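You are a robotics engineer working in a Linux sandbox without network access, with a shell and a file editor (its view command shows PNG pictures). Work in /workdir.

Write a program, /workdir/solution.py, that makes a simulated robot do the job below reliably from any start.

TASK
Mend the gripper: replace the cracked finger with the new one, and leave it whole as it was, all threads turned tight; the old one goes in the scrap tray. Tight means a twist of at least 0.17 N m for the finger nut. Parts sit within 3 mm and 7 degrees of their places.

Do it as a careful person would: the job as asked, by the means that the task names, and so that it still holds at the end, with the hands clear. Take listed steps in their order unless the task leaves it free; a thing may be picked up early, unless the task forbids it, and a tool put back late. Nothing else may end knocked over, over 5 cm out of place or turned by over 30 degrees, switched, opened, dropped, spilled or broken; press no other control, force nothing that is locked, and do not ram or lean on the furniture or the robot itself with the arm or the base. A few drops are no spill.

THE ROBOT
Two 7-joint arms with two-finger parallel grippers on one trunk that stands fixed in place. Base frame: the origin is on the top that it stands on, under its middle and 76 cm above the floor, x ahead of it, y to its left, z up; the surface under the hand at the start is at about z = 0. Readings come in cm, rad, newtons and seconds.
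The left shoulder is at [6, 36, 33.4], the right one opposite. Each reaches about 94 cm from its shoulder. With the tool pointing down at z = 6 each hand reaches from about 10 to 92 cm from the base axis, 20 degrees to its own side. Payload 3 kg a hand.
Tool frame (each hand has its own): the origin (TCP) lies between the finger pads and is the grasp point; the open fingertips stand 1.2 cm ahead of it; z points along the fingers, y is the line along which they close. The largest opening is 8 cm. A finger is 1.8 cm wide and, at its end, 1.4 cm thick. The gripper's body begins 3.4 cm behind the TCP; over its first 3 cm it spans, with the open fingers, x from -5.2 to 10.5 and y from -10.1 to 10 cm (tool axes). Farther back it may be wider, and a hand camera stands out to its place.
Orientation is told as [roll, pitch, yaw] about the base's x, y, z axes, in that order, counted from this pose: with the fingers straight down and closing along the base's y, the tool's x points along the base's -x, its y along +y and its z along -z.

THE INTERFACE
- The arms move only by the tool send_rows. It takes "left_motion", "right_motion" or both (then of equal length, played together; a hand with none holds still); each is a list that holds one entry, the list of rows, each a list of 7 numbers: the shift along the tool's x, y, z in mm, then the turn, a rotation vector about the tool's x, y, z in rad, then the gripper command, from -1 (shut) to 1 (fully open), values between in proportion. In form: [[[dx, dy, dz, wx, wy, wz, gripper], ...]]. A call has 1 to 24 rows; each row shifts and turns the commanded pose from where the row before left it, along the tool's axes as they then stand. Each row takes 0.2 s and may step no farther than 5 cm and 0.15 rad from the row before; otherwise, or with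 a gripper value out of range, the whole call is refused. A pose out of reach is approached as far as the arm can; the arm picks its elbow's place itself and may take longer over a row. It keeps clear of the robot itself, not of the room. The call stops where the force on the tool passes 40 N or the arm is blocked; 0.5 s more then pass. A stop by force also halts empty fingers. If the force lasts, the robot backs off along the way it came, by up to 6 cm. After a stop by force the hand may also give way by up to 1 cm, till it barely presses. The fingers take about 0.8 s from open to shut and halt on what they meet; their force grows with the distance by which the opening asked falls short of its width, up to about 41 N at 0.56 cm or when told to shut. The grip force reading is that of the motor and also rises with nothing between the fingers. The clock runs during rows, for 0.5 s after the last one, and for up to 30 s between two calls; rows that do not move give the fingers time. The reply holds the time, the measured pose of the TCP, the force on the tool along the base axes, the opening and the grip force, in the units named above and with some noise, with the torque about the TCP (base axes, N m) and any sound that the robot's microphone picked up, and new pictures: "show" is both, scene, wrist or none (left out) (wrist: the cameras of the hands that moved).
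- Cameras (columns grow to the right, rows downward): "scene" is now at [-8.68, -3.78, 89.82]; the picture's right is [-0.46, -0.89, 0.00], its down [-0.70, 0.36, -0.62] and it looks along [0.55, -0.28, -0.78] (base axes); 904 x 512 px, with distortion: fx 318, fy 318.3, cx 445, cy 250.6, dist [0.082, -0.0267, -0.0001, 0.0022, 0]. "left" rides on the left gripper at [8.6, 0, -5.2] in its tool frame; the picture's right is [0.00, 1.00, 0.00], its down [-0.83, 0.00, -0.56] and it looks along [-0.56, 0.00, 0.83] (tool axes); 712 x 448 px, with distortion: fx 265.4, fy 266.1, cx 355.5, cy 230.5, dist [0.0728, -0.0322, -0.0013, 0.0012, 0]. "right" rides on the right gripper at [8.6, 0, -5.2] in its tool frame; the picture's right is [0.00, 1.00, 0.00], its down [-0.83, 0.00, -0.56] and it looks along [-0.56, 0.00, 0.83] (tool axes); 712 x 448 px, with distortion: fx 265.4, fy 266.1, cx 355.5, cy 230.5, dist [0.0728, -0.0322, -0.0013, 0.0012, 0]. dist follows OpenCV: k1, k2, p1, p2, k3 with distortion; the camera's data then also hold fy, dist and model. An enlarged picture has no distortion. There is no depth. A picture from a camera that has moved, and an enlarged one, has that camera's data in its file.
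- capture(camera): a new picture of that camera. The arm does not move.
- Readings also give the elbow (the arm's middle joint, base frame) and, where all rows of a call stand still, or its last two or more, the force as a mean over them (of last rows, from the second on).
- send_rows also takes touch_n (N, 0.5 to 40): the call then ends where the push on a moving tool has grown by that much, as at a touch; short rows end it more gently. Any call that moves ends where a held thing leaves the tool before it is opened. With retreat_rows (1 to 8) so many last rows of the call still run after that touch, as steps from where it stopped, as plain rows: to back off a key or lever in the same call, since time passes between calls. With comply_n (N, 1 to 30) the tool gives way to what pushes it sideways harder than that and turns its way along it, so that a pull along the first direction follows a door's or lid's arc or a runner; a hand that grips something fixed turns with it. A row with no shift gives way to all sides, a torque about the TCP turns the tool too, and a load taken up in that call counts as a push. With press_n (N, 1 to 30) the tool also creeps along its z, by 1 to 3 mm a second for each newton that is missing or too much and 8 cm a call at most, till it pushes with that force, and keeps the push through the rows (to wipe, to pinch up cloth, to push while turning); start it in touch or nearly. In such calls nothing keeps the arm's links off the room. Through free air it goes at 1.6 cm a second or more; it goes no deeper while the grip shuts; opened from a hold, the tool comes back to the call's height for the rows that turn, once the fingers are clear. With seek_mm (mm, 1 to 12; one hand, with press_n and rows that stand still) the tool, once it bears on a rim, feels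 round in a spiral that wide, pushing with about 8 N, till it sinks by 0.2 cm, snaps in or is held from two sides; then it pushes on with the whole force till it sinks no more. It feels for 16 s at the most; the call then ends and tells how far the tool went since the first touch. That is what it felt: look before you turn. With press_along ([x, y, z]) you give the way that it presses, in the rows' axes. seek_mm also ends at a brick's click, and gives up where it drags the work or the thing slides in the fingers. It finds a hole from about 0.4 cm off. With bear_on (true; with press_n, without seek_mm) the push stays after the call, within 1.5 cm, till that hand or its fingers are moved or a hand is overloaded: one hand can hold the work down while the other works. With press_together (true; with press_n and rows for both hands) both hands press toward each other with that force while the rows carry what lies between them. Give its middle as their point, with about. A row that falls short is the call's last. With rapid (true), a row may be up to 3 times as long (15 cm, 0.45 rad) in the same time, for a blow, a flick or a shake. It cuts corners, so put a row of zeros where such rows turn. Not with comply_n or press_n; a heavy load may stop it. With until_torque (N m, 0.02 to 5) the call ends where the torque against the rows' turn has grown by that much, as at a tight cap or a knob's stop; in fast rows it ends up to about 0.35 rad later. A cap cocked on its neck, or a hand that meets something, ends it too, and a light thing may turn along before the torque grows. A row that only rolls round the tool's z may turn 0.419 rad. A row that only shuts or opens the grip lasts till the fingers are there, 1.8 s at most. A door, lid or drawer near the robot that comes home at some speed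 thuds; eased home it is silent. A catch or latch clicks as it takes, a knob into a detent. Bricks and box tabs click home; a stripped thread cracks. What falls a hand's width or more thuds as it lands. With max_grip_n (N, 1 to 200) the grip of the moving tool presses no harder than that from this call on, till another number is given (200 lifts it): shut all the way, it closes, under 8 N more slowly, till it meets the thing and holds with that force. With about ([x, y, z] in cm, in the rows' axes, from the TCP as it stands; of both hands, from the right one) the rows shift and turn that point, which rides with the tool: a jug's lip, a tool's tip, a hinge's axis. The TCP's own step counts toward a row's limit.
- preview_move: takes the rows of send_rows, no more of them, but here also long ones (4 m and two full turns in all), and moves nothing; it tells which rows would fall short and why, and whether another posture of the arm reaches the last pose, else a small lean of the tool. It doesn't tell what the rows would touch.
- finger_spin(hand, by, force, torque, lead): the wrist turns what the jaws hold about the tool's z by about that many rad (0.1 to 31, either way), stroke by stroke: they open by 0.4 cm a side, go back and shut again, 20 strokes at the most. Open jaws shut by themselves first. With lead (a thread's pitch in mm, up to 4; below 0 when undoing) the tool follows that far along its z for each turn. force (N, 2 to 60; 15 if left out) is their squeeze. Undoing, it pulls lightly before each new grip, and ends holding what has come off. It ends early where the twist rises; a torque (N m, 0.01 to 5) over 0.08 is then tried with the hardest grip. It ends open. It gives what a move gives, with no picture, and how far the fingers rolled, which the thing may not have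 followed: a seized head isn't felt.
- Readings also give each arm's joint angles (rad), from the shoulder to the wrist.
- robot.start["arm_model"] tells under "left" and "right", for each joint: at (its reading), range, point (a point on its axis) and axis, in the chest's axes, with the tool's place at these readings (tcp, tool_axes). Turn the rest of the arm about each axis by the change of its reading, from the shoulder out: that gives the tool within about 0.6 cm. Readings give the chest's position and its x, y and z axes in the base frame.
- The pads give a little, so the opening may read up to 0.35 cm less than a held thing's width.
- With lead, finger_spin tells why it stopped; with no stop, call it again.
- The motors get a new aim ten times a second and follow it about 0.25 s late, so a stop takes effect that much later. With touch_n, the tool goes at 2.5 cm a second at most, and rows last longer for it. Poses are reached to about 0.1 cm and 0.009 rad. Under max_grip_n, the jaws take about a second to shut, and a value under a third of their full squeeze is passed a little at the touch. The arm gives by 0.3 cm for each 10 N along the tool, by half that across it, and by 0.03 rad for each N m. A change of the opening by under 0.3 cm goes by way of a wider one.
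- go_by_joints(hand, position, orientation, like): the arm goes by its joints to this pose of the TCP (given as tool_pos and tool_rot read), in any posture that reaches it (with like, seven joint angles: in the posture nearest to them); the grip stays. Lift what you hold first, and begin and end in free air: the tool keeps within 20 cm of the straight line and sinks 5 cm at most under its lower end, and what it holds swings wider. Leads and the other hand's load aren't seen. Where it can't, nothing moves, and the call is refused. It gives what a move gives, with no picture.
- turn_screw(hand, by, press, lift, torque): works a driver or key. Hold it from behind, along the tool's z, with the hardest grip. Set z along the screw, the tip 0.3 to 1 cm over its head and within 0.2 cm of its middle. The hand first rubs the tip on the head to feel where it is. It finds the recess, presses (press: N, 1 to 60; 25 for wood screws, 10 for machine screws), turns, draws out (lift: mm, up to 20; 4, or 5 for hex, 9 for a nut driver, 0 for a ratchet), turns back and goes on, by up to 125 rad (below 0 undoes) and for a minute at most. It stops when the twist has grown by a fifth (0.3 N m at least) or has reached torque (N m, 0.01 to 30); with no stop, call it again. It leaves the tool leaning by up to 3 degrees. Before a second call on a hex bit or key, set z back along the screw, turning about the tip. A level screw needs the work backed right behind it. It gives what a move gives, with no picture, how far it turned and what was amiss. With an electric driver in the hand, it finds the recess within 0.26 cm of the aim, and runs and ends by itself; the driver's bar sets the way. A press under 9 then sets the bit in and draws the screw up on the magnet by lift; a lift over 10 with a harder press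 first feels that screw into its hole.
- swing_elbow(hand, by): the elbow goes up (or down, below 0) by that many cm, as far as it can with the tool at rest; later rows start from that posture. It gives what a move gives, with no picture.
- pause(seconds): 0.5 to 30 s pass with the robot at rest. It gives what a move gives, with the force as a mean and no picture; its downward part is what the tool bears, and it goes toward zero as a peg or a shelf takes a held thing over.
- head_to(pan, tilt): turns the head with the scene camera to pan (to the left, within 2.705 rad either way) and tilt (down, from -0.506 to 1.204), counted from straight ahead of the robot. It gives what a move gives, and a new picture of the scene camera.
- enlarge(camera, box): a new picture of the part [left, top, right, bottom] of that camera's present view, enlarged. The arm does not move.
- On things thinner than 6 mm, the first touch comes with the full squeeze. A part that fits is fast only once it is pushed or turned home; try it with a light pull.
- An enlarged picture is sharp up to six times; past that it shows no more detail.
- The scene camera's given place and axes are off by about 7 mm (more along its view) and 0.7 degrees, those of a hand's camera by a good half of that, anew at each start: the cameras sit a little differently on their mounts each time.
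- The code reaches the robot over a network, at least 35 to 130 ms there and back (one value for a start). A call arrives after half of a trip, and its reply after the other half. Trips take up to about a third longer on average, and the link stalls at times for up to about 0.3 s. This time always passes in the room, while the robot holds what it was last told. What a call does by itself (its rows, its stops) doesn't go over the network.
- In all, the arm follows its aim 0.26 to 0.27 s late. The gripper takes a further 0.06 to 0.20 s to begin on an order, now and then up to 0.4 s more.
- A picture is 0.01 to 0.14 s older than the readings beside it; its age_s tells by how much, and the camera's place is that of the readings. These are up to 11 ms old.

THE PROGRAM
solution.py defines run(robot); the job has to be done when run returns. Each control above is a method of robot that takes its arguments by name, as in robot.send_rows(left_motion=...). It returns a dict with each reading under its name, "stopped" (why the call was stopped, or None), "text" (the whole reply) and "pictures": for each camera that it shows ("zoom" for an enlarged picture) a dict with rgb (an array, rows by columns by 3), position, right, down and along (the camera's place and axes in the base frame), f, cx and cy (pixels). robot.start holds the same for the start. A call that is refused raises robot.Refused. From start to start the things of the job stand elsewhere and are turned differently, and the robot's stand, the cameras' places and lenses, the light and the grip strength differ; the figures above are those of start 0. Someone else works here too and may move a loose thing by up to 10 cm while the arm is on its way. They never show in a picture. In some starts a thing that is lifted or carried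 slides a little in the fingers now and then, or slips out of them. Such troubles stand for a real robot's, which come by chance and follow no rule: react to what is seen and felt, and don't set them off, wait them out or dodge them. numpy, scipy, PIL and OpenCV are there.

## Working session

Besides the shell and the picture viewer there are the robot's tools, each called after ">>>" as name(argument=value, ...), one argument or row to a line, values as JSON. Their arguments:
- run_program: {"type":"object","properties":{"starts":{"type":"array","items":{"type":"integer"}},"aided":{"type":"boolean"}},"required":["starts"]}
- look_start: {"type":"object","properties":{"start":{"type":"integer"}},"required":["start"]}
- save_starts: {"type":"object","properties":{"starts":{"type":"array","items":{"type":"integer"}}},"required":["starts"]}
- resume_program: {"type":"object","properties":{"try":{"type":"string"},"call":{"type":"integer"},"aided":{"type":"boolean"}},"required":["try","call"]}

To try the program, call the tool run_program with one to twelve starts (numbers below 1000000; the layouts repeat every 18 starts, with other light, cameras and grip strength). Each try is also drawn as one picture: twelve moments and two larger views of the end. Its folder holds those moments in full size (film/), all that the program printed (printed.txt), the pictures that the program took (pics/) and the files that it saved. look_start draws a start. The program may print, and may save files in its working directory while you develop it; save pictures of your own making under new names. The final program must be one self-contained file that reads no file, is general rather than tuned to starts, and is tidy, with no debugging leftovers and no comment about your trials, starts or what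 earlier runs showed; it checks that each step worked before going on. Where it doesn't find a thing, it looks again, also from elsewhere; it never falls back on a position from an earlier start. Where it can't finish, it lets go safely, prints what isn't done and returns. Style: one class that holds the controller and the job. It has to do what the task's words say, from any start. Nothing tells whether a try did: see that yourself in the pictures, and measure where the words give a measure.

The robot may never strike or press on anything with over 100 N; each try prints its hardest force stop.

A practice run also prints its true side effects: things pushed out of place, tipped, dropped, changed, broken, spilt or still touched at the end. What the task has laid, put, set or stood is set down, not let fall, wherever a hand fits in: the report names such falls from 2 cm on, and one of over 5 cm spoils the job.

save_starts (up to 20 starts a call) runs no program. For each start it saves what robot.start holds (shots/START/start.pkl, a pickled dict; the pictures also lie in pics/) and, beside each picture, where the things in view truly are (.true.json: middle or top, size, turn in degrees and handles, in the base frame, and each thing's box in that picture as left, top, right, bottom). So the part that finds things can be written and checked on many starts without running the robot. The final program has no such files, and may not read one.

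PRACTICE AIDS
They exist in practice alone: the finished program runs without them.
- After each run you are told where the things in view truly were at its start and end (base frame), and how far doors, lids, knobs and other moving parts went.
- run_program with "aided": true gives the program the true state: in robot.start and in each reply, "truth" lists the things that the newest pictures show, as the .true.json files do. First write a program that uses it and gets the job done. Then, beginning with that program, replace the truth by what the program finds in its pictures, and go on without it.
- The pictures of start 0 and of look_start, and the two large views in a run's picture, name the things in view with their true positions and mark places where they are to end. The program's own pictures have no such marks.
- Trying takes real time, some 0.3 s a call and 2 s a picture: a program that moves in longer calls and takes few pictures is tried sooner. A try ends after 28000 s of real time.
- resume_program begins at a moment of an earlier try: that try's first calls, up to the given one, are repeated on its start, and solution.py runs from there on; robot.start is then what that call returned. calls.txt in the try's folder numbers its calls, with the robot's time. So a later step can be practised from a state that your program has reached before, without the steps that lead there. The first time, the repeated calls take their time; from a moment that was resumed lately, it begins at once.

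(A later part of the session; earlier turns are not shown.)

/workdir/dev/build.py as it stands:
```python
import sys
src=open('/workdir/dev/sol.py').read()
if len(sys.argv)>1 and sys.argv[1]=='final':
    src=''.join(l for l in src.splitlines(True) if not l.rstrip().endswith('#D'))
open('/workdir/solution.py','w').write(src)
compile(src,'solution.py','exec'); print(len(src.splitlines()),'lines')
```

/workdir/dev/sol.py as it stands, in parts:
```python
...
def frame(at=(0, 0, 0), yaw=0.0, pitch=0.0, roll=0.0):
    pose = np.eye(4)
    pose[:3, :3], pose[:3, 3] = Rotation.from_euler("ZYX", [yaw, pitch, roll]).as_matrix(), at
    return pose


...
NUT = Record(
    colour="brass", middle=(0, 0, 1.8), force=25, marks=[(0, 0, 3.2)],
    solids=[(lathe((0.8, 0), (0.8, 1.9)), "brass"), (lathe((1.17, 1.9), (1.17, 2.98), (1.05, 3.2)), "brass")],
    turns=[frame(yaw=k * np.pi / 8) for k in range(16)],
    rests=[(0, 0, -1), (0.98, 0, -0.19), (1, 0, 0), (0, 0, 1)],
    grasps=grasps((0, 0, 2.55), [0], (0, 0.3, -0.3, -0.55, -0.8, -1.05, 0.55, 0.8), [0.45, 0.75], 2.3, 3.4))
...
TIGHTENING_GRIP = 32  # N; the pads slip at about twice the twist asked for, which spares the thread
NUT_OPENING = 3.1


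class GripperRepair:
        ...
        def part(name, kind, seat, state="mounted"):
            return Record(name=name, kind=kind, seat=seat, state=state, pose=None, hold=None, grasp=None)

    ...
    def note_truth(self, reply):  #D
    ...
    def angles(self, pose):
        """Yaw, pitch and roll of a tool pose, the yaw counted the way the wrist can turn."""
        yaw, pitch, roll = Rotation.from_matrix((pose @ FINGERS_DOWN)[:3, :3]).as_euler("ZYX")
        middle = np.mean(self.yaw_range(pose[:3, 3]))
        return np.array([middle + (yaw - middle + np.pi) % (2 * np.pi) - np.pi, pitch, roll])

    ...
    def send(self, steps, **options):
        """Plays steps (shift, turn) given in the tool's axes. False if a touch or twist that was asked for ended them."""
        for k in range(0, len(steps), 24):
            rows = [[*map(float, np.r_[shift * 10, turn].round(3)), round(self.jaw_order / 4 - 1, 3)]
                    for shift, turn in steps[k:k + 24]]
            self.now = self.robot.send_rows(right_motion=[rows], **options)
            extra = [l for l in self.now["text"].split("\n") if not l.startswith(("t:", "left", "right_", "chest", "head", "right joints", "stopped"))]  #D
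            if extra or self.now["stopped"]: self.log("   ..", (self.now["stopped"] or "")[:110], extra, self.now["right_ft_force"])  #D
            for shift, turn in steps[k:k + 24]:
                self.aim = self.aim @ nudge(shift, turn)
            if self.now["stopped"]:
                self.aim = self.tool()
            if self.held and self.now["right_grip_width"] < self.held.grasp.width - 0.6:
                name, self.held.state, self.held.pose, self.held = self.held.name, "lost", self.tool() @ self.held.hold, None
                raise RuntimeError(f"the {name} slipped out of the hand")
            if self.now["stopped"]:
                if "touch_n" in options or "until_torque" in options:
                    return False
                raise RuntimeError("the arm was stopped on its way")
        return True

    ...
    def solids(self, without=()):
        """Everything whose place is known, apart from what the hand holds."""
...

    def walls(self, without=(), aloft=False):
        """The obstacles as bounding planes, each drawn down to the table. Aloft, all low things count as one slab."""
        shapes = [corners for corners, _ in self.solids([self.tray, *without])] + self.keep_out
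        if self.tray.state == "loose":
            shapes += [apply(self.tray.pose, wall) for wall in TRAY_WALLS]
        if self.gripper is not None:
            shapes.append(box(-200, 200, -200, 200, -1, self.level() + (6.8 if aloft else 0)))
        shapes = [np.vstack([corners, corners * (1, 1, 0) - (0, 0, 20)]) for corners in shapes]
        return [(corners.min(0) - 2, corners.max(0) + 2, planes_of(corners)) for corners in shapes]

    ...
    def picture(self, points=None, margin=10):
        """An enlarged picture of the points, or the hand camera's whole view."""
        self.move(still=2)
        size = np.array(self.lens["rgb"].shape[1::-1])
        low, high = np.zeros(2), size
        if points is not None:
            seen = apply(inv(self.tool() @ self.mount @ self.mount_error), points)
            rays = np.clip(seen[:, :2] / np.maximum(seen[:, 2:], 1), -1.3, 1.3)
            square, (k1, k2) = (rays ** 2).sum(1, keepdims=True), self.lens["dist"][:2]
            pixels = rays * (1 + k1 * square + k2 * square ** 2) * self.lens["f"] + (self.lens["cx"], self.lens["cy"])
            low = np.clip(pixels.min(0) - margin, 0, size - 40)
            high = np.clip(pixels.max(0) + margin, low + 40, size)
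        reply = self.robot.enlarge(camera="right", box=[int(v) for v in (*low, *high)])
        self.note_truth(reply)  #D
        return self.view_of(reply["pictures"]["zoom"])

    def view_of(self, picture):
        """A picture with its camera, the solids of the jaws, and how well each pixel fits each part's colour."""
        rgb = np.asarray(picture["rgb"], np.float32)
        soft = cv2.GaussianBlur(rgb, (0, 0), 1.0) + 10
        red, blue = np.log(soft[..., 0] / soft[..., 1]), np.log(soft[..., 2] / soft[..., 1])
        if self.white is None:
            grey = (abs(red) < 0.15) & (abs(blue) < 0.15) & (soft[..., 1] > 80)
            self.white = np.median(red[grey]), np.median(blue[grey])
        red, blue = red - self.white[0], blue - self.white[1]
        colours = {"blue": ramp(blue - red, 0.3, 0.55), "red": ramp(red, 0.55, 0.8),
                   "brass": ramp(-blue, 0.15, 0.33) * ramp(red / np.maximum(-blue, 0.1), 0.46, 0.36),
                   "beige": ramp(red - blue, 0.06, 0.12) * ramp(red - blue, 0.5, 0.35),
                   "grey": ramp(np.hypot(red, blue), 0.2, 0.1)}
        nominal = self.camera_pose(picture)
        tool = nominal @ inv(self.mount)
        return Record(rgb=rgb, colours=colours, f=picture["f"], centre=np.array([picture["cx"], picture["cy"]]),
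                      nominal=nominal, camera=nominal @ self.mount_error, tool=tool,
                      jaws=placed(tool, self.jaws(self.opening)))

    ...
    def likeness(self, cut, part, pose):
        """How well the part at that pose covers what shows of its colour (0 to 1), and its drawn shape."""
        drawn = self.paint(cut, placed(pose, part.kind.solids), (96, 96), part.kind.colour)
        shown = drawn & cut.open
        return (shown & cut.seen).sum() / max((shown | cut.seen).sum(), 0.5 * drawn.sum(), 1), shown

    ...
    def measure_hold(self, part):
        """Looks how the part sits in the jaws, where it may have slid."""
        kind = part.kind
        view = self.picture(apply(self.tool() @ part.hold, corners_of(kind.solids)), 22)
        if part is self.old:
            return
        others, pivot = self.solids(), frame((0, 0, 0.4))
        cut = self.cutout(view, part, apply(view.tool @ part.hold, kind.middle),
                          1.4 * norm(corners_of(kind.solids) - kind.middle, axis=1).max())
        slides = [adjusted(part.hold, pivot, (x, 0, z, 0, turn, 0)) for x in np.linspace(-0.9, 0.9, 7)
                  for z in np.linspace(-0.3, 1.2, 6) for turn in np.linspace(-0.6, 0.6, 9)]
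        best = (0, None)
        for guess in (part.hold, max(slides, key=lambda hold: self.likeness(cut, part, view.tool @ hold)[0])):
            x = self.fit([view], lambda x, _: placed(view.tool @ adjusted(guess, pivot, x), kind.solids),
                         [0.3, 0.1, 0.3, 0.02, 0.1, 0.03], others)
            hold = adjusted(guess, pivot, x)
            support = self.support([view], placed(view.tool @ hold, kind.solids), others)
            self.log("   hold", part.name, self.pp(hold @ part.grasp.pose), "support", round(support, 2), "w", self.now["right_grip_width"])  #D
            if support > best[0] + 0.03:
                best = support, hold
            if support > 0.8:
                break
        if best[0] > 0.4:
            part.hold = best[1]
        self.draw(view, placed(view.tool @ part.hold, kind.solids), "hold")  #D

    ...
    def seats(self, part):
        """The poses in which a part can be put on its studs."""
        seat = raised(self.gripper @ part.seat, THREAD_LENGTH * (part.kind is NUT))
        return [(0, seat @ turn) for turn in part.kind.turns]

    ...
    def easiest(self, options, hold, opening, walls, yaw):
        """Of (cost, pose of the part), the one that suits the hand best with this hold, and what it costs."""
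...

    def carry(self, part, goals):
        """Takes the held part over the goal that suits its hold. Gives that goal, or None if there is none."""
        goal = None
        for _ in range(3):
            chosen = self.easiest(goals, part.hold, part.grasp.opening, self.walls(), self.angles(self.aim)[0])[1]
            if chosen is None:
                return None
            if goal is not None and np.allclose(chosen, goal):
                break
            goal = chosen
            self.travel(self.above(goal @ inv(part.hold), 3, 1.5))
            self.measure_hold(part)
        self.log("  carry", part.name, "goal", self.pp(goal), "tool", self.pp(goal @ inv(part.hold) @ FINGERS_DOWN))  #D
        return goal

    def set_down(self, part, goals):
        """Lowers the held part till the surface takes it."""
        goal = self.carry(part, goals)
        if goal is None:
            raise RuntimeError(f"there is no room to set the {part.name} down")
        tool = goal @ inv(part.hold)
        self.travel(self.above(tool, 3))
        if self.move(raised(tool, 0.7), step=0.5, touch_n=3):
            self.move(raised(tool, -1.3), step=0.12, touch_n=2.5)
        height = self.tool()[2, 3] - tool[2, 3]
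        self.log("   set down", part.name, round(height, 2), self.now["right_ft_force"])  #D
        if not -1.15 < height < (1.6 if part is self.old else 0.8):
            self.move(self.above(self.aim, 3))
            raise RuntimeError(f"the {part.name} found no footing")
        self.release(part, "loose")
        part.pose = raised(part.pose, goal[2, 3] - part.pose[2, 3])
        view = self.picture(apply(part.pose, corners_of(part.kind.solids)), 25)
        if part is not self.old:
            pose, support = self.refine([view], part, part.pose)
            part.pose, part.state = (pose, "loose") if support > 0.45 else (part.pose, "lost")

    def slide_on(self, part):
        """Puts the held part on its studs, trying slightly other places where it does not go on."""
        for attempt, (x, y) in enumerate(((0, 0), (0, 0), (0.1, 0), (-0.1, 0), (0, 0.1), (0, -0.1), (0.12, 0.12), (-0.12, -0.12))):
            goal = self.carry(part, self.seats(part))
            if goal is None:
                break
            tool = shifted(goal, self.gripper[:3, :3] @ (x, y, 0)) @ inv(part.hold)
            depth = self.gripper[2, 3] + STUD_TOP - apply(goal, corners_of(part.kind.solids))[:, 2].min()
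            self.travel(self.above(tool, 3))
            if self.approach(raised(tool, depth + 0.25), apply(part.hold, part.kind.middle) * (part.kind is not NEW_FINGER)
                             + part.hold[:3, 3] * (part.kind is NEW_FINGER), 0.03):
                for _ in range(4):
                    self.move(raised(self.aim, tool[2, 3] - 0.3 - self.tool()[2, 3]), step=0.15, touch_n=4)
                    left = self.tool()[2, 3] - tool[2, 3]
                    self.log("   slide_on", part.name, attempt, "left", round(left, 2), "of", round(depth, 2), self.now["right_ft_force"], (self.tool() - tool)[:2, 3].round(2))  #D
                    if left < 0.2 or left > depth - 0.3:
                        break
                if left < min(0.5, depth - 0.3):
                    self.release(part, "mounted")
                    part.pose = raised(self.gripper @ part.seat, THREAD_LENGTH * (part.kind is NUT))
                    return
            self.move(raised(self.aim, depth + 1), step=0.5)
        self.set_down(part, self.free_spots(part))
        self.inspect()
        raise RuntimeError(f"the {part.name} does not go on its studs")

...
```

View /workdir/pics/m.png

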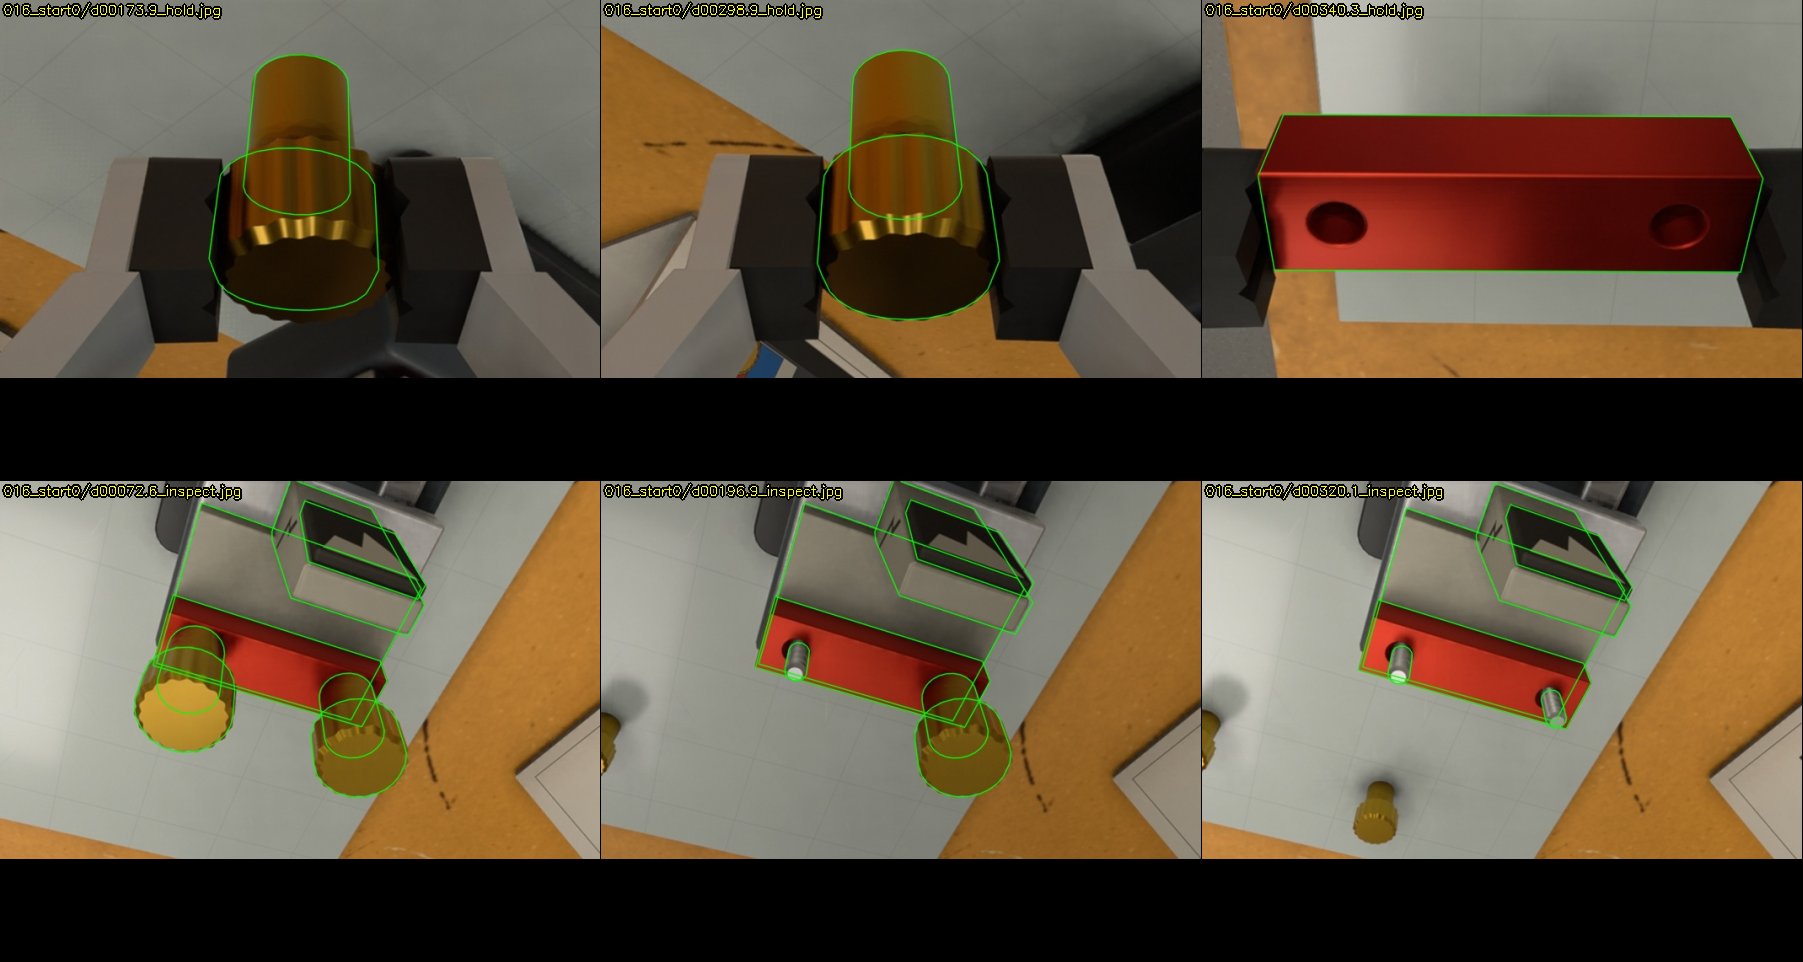

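```bash
cd /workdir && nproc && python3 - <<'E'
s=open('dev/sol.py').read()
def rep(a,b):
    global s
    assert s.count(a)==1,(s.count(a),a)
    s=s.replace(a,b)
rep('''        self.note_truth(reply)  #D
        return self.view_of(reply["pictures"]["zoom"])

    def view_of(self, picture):
        """A picture with its camera, the solids of the jaws, and how well each pixel fits each part's colour."""
        rgb = np.asarray(picture["rgb"], np.float32)
''','''        self.note_truth(reply)  #D
        return self.view_of(reply["pictures"]["zoom"], np.inf if points is None else PIXELS_PER_CM * seen[:, 2].mean())

    def view_of(self, picture, longest_focus):
        """A picture with its camera, the solids of the jaws, and how well each pixel fits each part's colour."""
        scale = np.clip(longest_focus / picture["f"], 0.3, 1)
        rgb = cv2.resize(np.asarray(picture["rgb"], np.float32), None, fx=scale, fy=scale, interpolation=cv2.INTER_AREA)
''')
rep('''f=picture["f"], centre=np.array([picture["cx"], picture["cy"]]),
                      nominal=nominal, camera=nominal @ self.mount_error, tool=tool,
''','''f=picture["f"] * scale,
                      centre=(np.array([picture["cx"], picture["cy"]]) + 0.5) * scale - 0.5,
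                      nominal=nominal, camera=nominal @ self.mount_error, tool=tool,
''')
rep('''NUT_OPENING = 3.1
''','''NUT_OPENING = 3.1
PIXELS_PER_CM = 80  # finer pictures are shrunk to this
''')
rep('''        others, pivot = self.solids(), frame((0, 0, 0.4))
''','''        # A nut mirrors the jaws, so its outline counts for nothing in front of them.
        others, pivot = self.solids() + [(corners, "brass") for corners, _ in view.jaws], frame((0, 0, 0.4))
        spread = [0.1, 0.03, 0.1, 0.004, 0.05, 0.004] if kind is NUT else [0.3, 0.1, 0.3, 0.02, 0.1, 0.03]
''')
rep('''kind.solids),
                         [0.3, 0.1, 0.3, 0.02, 0.1, 0.03], others)''','''kind.solids), spread, others)''')
rep('''    def walls(self, without=(), aloft=False):''','''    def walls(self, without=(), aloft=False, sunk=0.0):''')
rep('''np.vstack([corners, corners * (1, 1, 0) - (0, 0, 20)])''','''np.vstack([corners - (0, 0, sunk), corners * (1, 1, 0) - (0, 0, 20)])''')
rep('''    def carry(self, part, goals):
        """Takes the held part over the goal that suits its hold. Gives that goal, or None if there is none."""
        goal = None
        for _ in range(3):
            chosen = self.easiest(goals, part.hold, part.grasp.opening, self.walls(), self.angles(self.aim)[0])[1]
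''','''    def carry(self, part, goals, short):
        """Takes the held part over a goal that the hand can bring it to, or that short of. Gives the goal or None."""
        goal, walls = None, self.walls(sunk=short)
        for _ in range(3):
            chosen = self.easiest(goals, part.hold, part.grasp.opening, walls, self.angles(self.aim)[0])[1]
''')
rep('''        goal = self.carry(part, goals)
        if goal is None:
''','''        goal = self.carry(part, goals, 0.4)
        if goal is None:
            goal = self.carry(part, goals, 1.2)
        if goal is None:
''')
rep('''self.carry(part, self.seats(part))''','''self.carry(part, self.seats(part), 0.5)''')
rep('''        self.now = self.robot.send_rows(right_motion=[rows], **options)
''','''        self.now = self.robot.send_rows(right_motion=[rows], **options)
            self.note_truth(self.now)  #D
''')
open('dev/sol.py','w').write(s)
E
python3 dev/build.py; python3 - <<'E'
import glob,json
from PIL import Image
for f in sorted(glob.glob('/workdir/runs/016_start0/pics/*.png'))[:40]:
    print(f.split('/')[-1], Image.open(f).size, end='; ')
E
ls runs/016_start0/pics | head -8
```

```text
2
1288 lines
000_left.png (712, 448); 000_right.png (712, 448); 000_scene.png (904, 512); 007_zoom.png (712, 449); 009_zoom.png (712, 449); 013_zoom.png (712, 449); 016_zoom.png (712, 449); 020_zoom.png (712, 449); 024_zoom.png (712, 449); 028_zoom.png (712, 449); 031_zoom.png (712, 449); 036_zoom.png (712, 449); 040_zoom.png (712, 449); 044_zoom.png (712, 449); 047_zoom.png (712, 449); 052_zoom.png (712, 449); 055_zoom.png (712, 449); 059_zoom.png (712, 449); 123_zoom.png (712, 449); 131_zoom.png (712, 449); 135_zoom.png (712, 449); 139_zoom.png (712, 449); 142_zoom.png (712, 449); 199_zoom.png (712, 449); 207_zoom.png (712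, 449); 211_zoom.png (712, 449); 215_zoom.png (712, 449); 218_zoom.png (712, 449); 230_zoom.png (712, 449); 000_left.json
000_left.png
000_right.json
000_right.png
000_scene.json
000_scene.png
007_zoom.json
007_zoom.png
```

```bash
cd /workdir && python3 - <<'E'
s=open('dev/sol.py').read()
def rep(b,a):
    global s
    assert s.count(a)==1,(s.count(a),a)
    s=s.replace(a,b)
rep('''        self.note_truth(reply)  #D
        return self.view_of(reply["pictures"]["zoom"])

    def view_of(self, picture):
        """A picture with its camera, the solids of the jaws, and how well each pixel fits each part's colour."""
        rgb = np.asarray(picture["rgb"], np.float32)
''','''        self.note_truth(reply)  #D
        return self.view_of(reply["pictures"]["zoom"], np.inf if points is None else PIXELS_PER_CM * seen[:, 2].mean())

    def view_of(self, picture, longest_focus):
        """A picture with its camera, the solids of the jaws, and how well each pixel fits each part's colour."""
        scale = np.clip(longest_focus / picture["f"], 0.3, 1)
        rgb = cv2.resize(np.asarray(picture["rgb"], np.float32), None, fx=scale, fy=scale, interpolation=cv2.INTER_AREA)
''')
rep('''f=picture["f"], centre=np.array([picture["cx"], picture["cy"]]),
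                      nominal=nominal, camera=nominal @ self.mount_error, tool=tool,
''','''f=picture["f"] * scale,
                      centre=(np.array([picture["cx"], picture["cy"]]) + 0.5) * scale - 0.5,
                      nominal=nominal, camera=nominal @ self.mount_error, tool=tool,
''')
rep('''NUT_OPENING = 3.1
''','''NUT_OPENING = 3.1
PIXELS_PER_CM = 80  # finer pictures are shrunk to this
''')
open('dev/sol.py','w').write(s)
E
python3 dev/build.py
```

```text
1285 lines
```

>>> run_program(
  starts=[0,1,2,3,4,5],
  aided=true,
)

```text
start 0: the program ran to its end; ended at 969 s after 648 calls; force stops 0; side effects: none; picture: runs/017_start0/film.png
truly, at the start (base frame, cm): new finger middle [65.5, -36.0, 4.1], turned -168.0 degrees; clamp bar middle [57.5, -21.1, 11.1], turned 45.0 degrees; new finger middle [49.1, -29.3, 12.9], turned -135.0 degrees; clamp bar middle [47.9, -30.6, 11.1], turned 45.0 degrees; finger nut middle [59.1, -22.6, 13.3], turned 45.0 degrees; finger nut middle [55.9, -19.4, 13.3], turned 45.0 degrees; finger nut middle [49.5, -32.2, 13.3], turned 45.0 degrees; finger nut middle [46.2, -29.0, 13.3], turned 45.0 degrees; cracked finger middle [56.2, -22.3, 12.9], turned 45.0 degrees; scrap tray top [39.6, -41.7, 1.3], turned 45.0 degrees; scrap tray middle [39.6, -41.7, 2.4], turned 45.0 degrees; gripper middle [52.7, -25.8, 6.9], turned 45.0 degrees; gripper leaflet middle [27.4, -4.4, 13.3], turned 30.0 degrees; gripper service board middle [54.8, -27.9, 0.5], turned 45.0 degrees; toy eggplant middle [68.9, 15.5, 1.6], turned 54.0 degrees; small screwdriver middle [54.2, 23.9, 0.7], turned 92.0 degrees
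truly, at the end (base frame, cm): new finger middle [56.0, -22.0, 12.9], turned 46.0 degrees; clamp bar middle [57.3, -20.6, 11.1], turned 46.0 degrees; new finger middle [49.1, -29.2, 12.9], turned -134.0 degrees; clamp bar middle [47.8, -30.5, 11.1], turned 46.0 degrees; finger nut middle [59.0, -22.3, 13.3], turned 114.0 degrees; finger nut middle [55.7, -19.1, 13.3], turned 101.0 degrees; finger nut middle [49.4, -32.1, 13.3], turned 23.0 degrees; finger nut middle [46.2, -28.9, 13.3], turned 25.0 degrees; cracked finger middle [39.6, -41.5, 4.5], turned 135.0 degrees; scrap tray top [39.5, -41.7, 1.3], turned 45.0 degrees; gripper middle [52.6, -25.6, 6.9], turned 46.0 degrees; gripper service board middle [54.7, -27.9, 0.5], turned 45.0 degrees; flat wooden bar middle [45.5, 28.6, 0.8], turned 72.0 degrees; small play cup middle [36.1, 39.9, 3.0], turned 45.0 degrees; scrap tray middle [39.5, -41.7, 2.4], turned 45.0 degrees; marker middle [39.9, 24.5, 0.9], turned 128.0 degrees
The gripper is mended.

start 1: the program ran to its end; ended at 474 s after 305 calls; force stops 0; side effects: none; picture: runs/017_start1/film.png
truly, at the start (base frame, cm): new finger middle [75.5, -12.8, 4.1], turned -9.0 degrees; clamp bar middle [57.5, -21.1, 11.1], turned 45.0 degrees; new finger middle [49.1, -29.4, 12.9], turned -135.0 degrees; clamp bar middle [47.9, -30.6, 11.1], turned 45.0 degrees; finger nut middle [59.1, -22.6, 13.3], turned 45.0 degrees; finger nut middle [55.9, -19.4, 13.3], turned 45.0 degrees; finger nut middle [49.5, -32.3, 13.3], turned 45.0 degrees; finger nut middle [46.2, -29.0, 13.3], turned 45.0 degrees; cracked finger middle [56.2, -22.3, 12.9], turned 45.0 degrees; scrap tray top [39.6, -41.7, 1.3], turned 45.0 degrees;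 gripper leaflet middle [28.8, -5.3, 13.3], turned 56.0 degrees; scrap tray middle [39.6, -41.7, 2.4], turned 45.0 degrees; gripper middle [52.7, -25.8, 6.9], turned 45.0 degrees; small screwdriver middle [54.2, 23.9, 0.7], turned 92.0 degrees; gripper service board middle [54.8, -27.9, 0.5], turned 45.0 degrees; marker middle [39.9, 24.5, 0.9], turned 128.0 degrees
truly, at the end (base frame, cm): new finger middle [75.5, -12.8, 4.1], turned -9.0 degrees; clamp bar middle [67.1, -17.2, 1.5], turned 180.0 degrees; new finger middle [49.2, -29.3, 12.9], turned -135.0 degrees; clamp bar middle [47.9, -30.6, 11.1], turned 45.0 degrees; finger nut middle [65.7, -7.4, 2.5], turned -82.0 degrees; finger nut middle [74.0, -24.3, 2.5], turned -78.0 degrees; finger nut middle [49.5, -32.2, 13.3], turned 45.0 degrees; finger nut middle [46.3, -28.9, 13.3], turned 45.0 degrees; cracked finger middle [56.3, -22.2, 12.9], turned 45.0 degrees; scrap tray top [39.6, -41.7, 1.3], turned 45.0 degrees; gripper middle [52.7, -25.8, 6.9], turned 45.0 degrees; gripper service board middle [54.8, -27.9, 0.5], turned 45.0 degrees; flat wooden bar middle [45.5, 28.6, 0.8], turned 72.0 degrees; small play cup middle [36.1, 39.9, 3.0], turned 45.0 degrees; scrap tray middle [39.6, -41.7, 2.4], turned 45.0 degrees; marker middle [39.9, 24.5, 0.9], turned 128.0 degrees
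While trying to take off the cracked finger: the cracked finger slipped out of the hand.
While trying to take off the cracked finger: the cracked finger is nowhere to be seen.
While trying to take off the cracked finger: the cracked finger is nowhere to be seen.
While trying to take off the cracked finger: the cracked finger is nowhere to be seen.
While trying to take off the cracked finger: the cracked finger is nowhere to be seen.
Not done: take off the cracked finger; put on the new finger; put on the clamp bar; put on a finger nut; screw it down; put on a finger nut; screw it down; tighten the nuts.

start 2: the program ran to its end; ended at 72 s after 51 calls; force stops 0; side effects: none; picture: runs/017_start2/film.png
truly, at the start (base frame, cm): new finger middle [77.1, -10.9, 4.1], turned 9.0 degrees; clamp bar middle [57.5, -21.1, 11.1], turned 45.0 degrees; new finger middle [49.1, -29.3, 12.9], turned -135.0 degrees; clamp bar middle [47.9, -30.6, 11.1], turned 45.0 degrees; finger nut middle [59.1, -22.6, 13.3], turned 45.0 degrees; finger nut middle [55.9, -19.4, 13.3], turned 45.0 degrees; finger nut middle [49.5, -32.2, 13.3], turned 45.0 degrees; finger nut middle [46.2, -29.0, 13.3], turned 45.0 degrees; cracked finger middle [56.2, -22.3, 12.9], turned 45.0 degrees; scrap tray top [39.6, -41.7, 1.3], turned 45.0 degrees; gripper leaflet middle [42.3, -3.7, 13.3], turned 45.0 degrees; scrap tray middle [39.6, -41.7, 2.4], turned 45.0 degrees; gripper middle [52.7, -25.8, 6.9], turned 45.0 degrees; gripper service board middle [54.8, -27.9, 0.5], turned 45.0 degrees; small screwdriver middle [54.2, 23.9, 0.7], turned 92.0 degrees; marker middle [39.9, 24.5, 0.9], turned 128.0 degrees
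truly, at the end (base frame, cm): new finger middle [77.1, -10.9, 4.1], turned 9.0 degrees; clamp bar middle [57.5, -21.1, 11.1], turned 45.0 degrees; new finger middle [49.1, -29.3, 12.9], turned -135.0 degrees; clamp bar middle [47.9, -30.6, 11.1], turned 45.0 degrees; finger nut middle [59.1, -22.6, 13.3], turned 45.0 degrees; finger nut middle [55.9, -19.4, 13.3], turned 45.0 degrees; finger nut middle [49.5, -32.2, 13.3], turned 45.0 degrees; finger nut middle [46.2, -29.0, 13.3], turned 45.0 degrees; cracked finger middle [56.2, -22.3, 12.9], turned 45.0 degrees; scrap tray top [39.6, -41.7, 1.3], turned 45.0 degrees; gripper middle [52.7, -25.8, 6.9], turned 45.0 degrees; gripper service board middle [54.8, -27.9, 0.5], turned 45.0 degrees; gripper leaflet middle [42.3, -3.7, 13.3], turned 45.0 degrees; flat wooden bar middle [45.5, 28.6, 0.8], turned 72.0 degrees; small play cup middle [36.1, 39.9, 3.0], turned 45.0 degrees; marker middle [39.9, 24.5, 0.9], turned 128.0 degrees
While trying to find the gripper, the tray and the new finger: the arm did not reach its goal.
While trying to find the gripper, the tray and the new finger: the arm did not reach its goal.
While trying to find the gripper, the tray and the new finger: the arm did not reach its goal.
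While trying to find the gripper, the tray and the new finger: the arm did not reach its goal.
While trying to find the gripper, the tray and the new finger: the arm did not reach its goal.
While taking the hand clear: the arm did not reach its goal.
While taking the hand clear: the arm did not reach its goal.
While taking the hand clear: the arm did not reach its goal.
Not done: find the gripper, the tray and the new finger; take off the finger nut; take off the finger nut; take off the clamp bar; take off the cracked finger; put on the new finger; put on the clamp bar; put on a finger nut; screw it down; put on a finger nut; screw it down; tighten the nuts.

start 3: the program ran to its end; ended at 484 s after 283 calls; force stops 0; side effects: none; picture: runs/017_start3/film.png
truly, at the start (base frame, cm): new finger middle [65.7, -32.7, 4.1], turned -28.0 degrees; clamp bar middle [57.5, -21.1, 11.1], turned 45.0 degrees; new finger middle [49.1, -29.4, 12.9], turned -135.0 degrees; clamp bar middle [47.9, -30.6, 11.1], turned 45.0 degrees; finger nut middle [59.1, -22.6, 13.3], turned 45.0 degrees; finger nut middle [55.9, -19.4, 13.3], turned 45.0 degrees; finger nut middle [49.5, -32.3, 13.3], turned 45.0 degrees; finger nut middle [46.2, -29.0, 13.3], turned 45.0 degrees; cracked finger middle [56.2, -22.3, 12.9], turned 45.0 degrees; scrap tray top [39.6, -41.7, 1.3], turned 45.0 degrees; scrap tray middle [39.6, -41.7, 2.4], turned 45.0 degrees; gripper middle [52.7, -25.8, 6.9], turned 45.0 degrees; gripper service board middle [54.8, -27.9, 0.5], turned 45.0 degrees; gripper leaflet middle [23.6, -7.4, 13.3], turned 33.0 degrees; toy eggplant middle [68.9, 15.5, 1.6], turned 54.0 degrees; small screwdriver middle [54.2, 23.9, 0.7], turned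 92.0 degrees
truly, at the end (base frame, cm): new finger middle [65.7, -32.7, 4.1], turned -28.0 degrees; clamp bar middle [57.5, -21.1, 11.1], turned 45.0 degrees; new finger middle [49.1, -29.4, 12.9], turned -135.0 degrees; clamp bar middle [47.9, -30.7, 11.1], turned 45.0 degrees; finger nut middle [74.0, -19.1, 2.5], turned -35.0 degrees; finger nut middle [55.9, -19.4, 14.0], turned -11.0 degrees; finger nut middle [49.5, -32.3, 13.3], turned 45.0 degrees; finger nut middle [46.2, -29.0, 13.3], turned 45.0 degrees; cracked finger middle [56.2, -22.3, 12.9], turned 45.0 degrees; scrap tray top [39.6, -41.8, 1.3], turned 45.0 degrees; gripper middle [52.7, -25.9, 6.9], turned 45.0 degrees; gripper service board middle [54.8, -28.0, 0.5], turned 45.0 degrees; flat wooden bar middle [45.5, 28.6, 0.8], turned 72.0 degrees; small play cup middle [36.1, 39.9, 3.0], turned 45.0 degrees; scrap tray middle [39.6, -41.8, 2.4], turned 45.0 degrees; marker middle [39.9, 24.5, 0.9], turned 128.0 degrees
While trying to take off the finger nut: the finger nut slipped out of the hand.
solution.py:1181: UserWarning: Gimbal lock detected. Setting third angle to zero since it is not possible to uniquely determine all angles.
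  self.search(part)
While trying to take off the clamp bar: the hand met something on its way to the clamp bar.
While trying to take off the clamp bar: the hand met something on its way to the clamp bar.
While trying to take off the clamp bar: the hand met something on its way to the clamp bar.
While trying to take off the clamp bar: the hand met something on its way to the clamp bar.
While trying to take off the clamp bar: the hand met something on its way to the clamp bar.
Not done: take off the clamp bar; take off the cracked finger; put on the new finger; put on the clamp bar; put on a finger nut; screw it down; put on a finger nut; screw it down; tighten the nuts.

start 4: the program ran to its end; ended at 1075 s after 699 calls; force stops 0; side effects: none; picture: runs/017_start4/film.png
truly, at the start (base frame, cm): new finger middle [66.3, -16.4, 4.1], turned 89.0 degrees; clamp bar middle [57.5, -21.1, 11.1], turned 45.0 degrees; new finger middle [49.1, -29.3, 12.9], turned -135.0 degrees; clamp bar middle [47.9, -30.6, 11.1], turned 45.0 degrees; finger nut middle [59.1, -22.6, 13.3], turned 45.0 degrees; finger nut middle [55.9, -19.4, 13.3], turned 45.0 degrees; finger nut middle [49.5, -32.2, 13.3], turned 45.0 degrees; finger nut middle [46.2, -29.0, 13.3], turned 45.0 degrees; cracked finger middle [56.2, -22.3, 12.9], turned 45.0 degrees; scrap tray top [39.6, -41.7, 1.3], turned 45.0 degrees; gripper middle [52.7, -25.8, 6.9], turned 45.0 degrees; scrap tray middle [39.6, -41.7, 2.4], turned 45.0 degrees; toy eggplant middle [68.9, 15.5, 1.6], turned 54.0 degrees; gripper service board middle [54.8, -27.9, 0.5], turned 45.0 degrees; gripper leaflet middle [25.5, -5.4, 13.3], turned 30.0 degrees; small screwdriver middle [54.2, 23.9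, 0.7], turned 92.0 degrees
truly, at the end (base frame, cm): new finger middle [56.1, -22.4, 12.9], turned 46.0 degrees; clamp bar middle [57.4, -21.1, 11.1], turned -134.0 degrees; new finger middle [49.1, -29.4, 12.9], turned -135.0 degrees; clamp bar middle [47.8, -30.7, 11.1], turned 45.0 degrees; finger nut middle [59.0, -22.7, 13.3], turned 111.0 degrees; finger nut middle [55.7, -19.4, 13.3], turned -4.0 degrees; finger nut middle [49.4, -32.3, 13.3], turned 23.0 degrees; finger nut middle [46.2, -29.1, 13.3], turned 24.0 degrees; cracked finger middle [39.5, -41.7, 4.5], turned 135.0 degrees; scrap tray top [39.5, -41.8, 1.3], turned 45.0 degrees; gripper middle [52.6, -25.9, 6.9], turned 45.0 degrees; gripper service board middle [54.7, -28.0, 0.5], turned 45.0 degrees; flat wooden bar middle [45.5, 28.6, 0.8], turned 72.0 degrees; small play cup middle [36.1, 39.9, 3.0], turned 45.0 degrees; scrap tray middle [39.5, -41.8, 2.4], turned 45.0 degrees; marker middle [39.9, 24.5, 0.9], turned 128.0 degrees
While trying to take off the cracked finger: the cracked finger sticks on its studs.
While trying to take off the cracked finger: the cracked finger sticks on its studs.
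The gripper is mended.

start 5: the program ran to its end; ended at 70 s after 51 calls; force stops 0; side effects: none; picture: runs/017_start5/film.png
truly, at the start (base frame, cm): new finger middle [78.2, -11.3, 4.1], turned 39.0 degrees; clamp bar middle [57.5, -21.1, 11.1], turned 45.0 degrees; new finger middle [49.1, -29.4, 12.9], turned -135.0 degrees; clamp bar middle [47.9, -30.6, 11.1], turned 45.0 degrees; finger nut middle [59.1, -22.6, 13.3], turned 45.0 degrees; finger nut middle [55.9, -19.4, 13.3], turned 45.0 degrees; finger nut middle [49.5, -32.3, 13.3], turned 45.0 degrees; finger nut middle [46.2, -29.0, 13.3], turned 45.0 degrees; cracked finger middle [56.2, -22.3, 12.9], turned 45.0 degrees; scrap tray top [39.6, -41.7, 1.3], turned 45.0 degrees; toy eggplant middle [68.9, 15.5, 1.6], turned 54.0 degrees; scrap tray middle [39.6, -41.7, 2.4], turned 45.0 degrees; gripper middle [52.7, -25.8, 6.9], turned 45.0 degrees; small screwdriver middle [54.2, 23.9, 0.7], turned 92.0 degrees; toy carrot middle [70.2, 25.7, 2.0], turned 115.0 degrees; gripper service board middle [54.8, -27.9, 0.5], turned 45.0 degrees
truly, at the end (base frame, cm): new finger middle [78.2, -11.3, 4.1], turned 39.0 degrees; clamp bar middle [57.5, -21.1, 11.1], turned 45.0 degrees; new finger middle [49.1, -29.4, 12.9], turned -135.0 degrees; clamp bar middle [47.9, -30.6, 11.1], turned 45.0 degrees; finger nut middle [59.1, -22.6, 13.3], turned 45.0 degrees; finger nut middle [55.9, -19.4, 13.3], turned 45.0 degrees; finger nut middle [49.5, -32.3, 13.3], turned 45.0 degrees; finger nut middle [46.2, -29.0, 13.3], turned 45.0 degrees; cracked finger middle [56.2, -22.3, 12.9], turned 45.0 degrees; scrap tray top [39.6, -41.7, 1.3], turned 45.0 degrees; gripper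 middle [52.7, -25.8, 6.9], turned 45.0 degrees; gripper service board middle [54.8, -27.9, 0.5], turned 45.0 degrees; flat wooden bar middle [45.5, 28.6, 0.8], turned 72.0 degrees; small play cup middle [36.1, 39.9, 3.0], turned 45.0 degrees; marker middle [39.9, 24.5, 0.9], turned 128.0 degrees; marker cap middle [36.8, 28.4, 1.0], turned 128.0 degrees
While trying to find the gripper, the tray and the new finger: the arm did not reach its goal.
While trying to find the gripper, the tray and the new finger: the arm did not reach its goal.
While trying to find the gripper, the tray and the new finger: the arm did not reach its goal.
While trying to find the gripper, the tray and the new finger: the arm did not reach its goal.
While trying to find the gripper, the tray and the new finger: the arm did not reach its goal.
While taking the hand clear: the arm did not reach its goal.
While taking the hand clear: the arm did not reach its goal.
While taking the hand clear: the arm did not reach its goal.
Not done: find the gripper, the tray and the new finger; take off the finger nut; take off the finger nut; take off the clamp bar; take off the cracked finger; put on the new finger; put on the clamp bar; put on a finger nut; screw it down; put on a finger nut; screw it down; tighten the nuts.
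```

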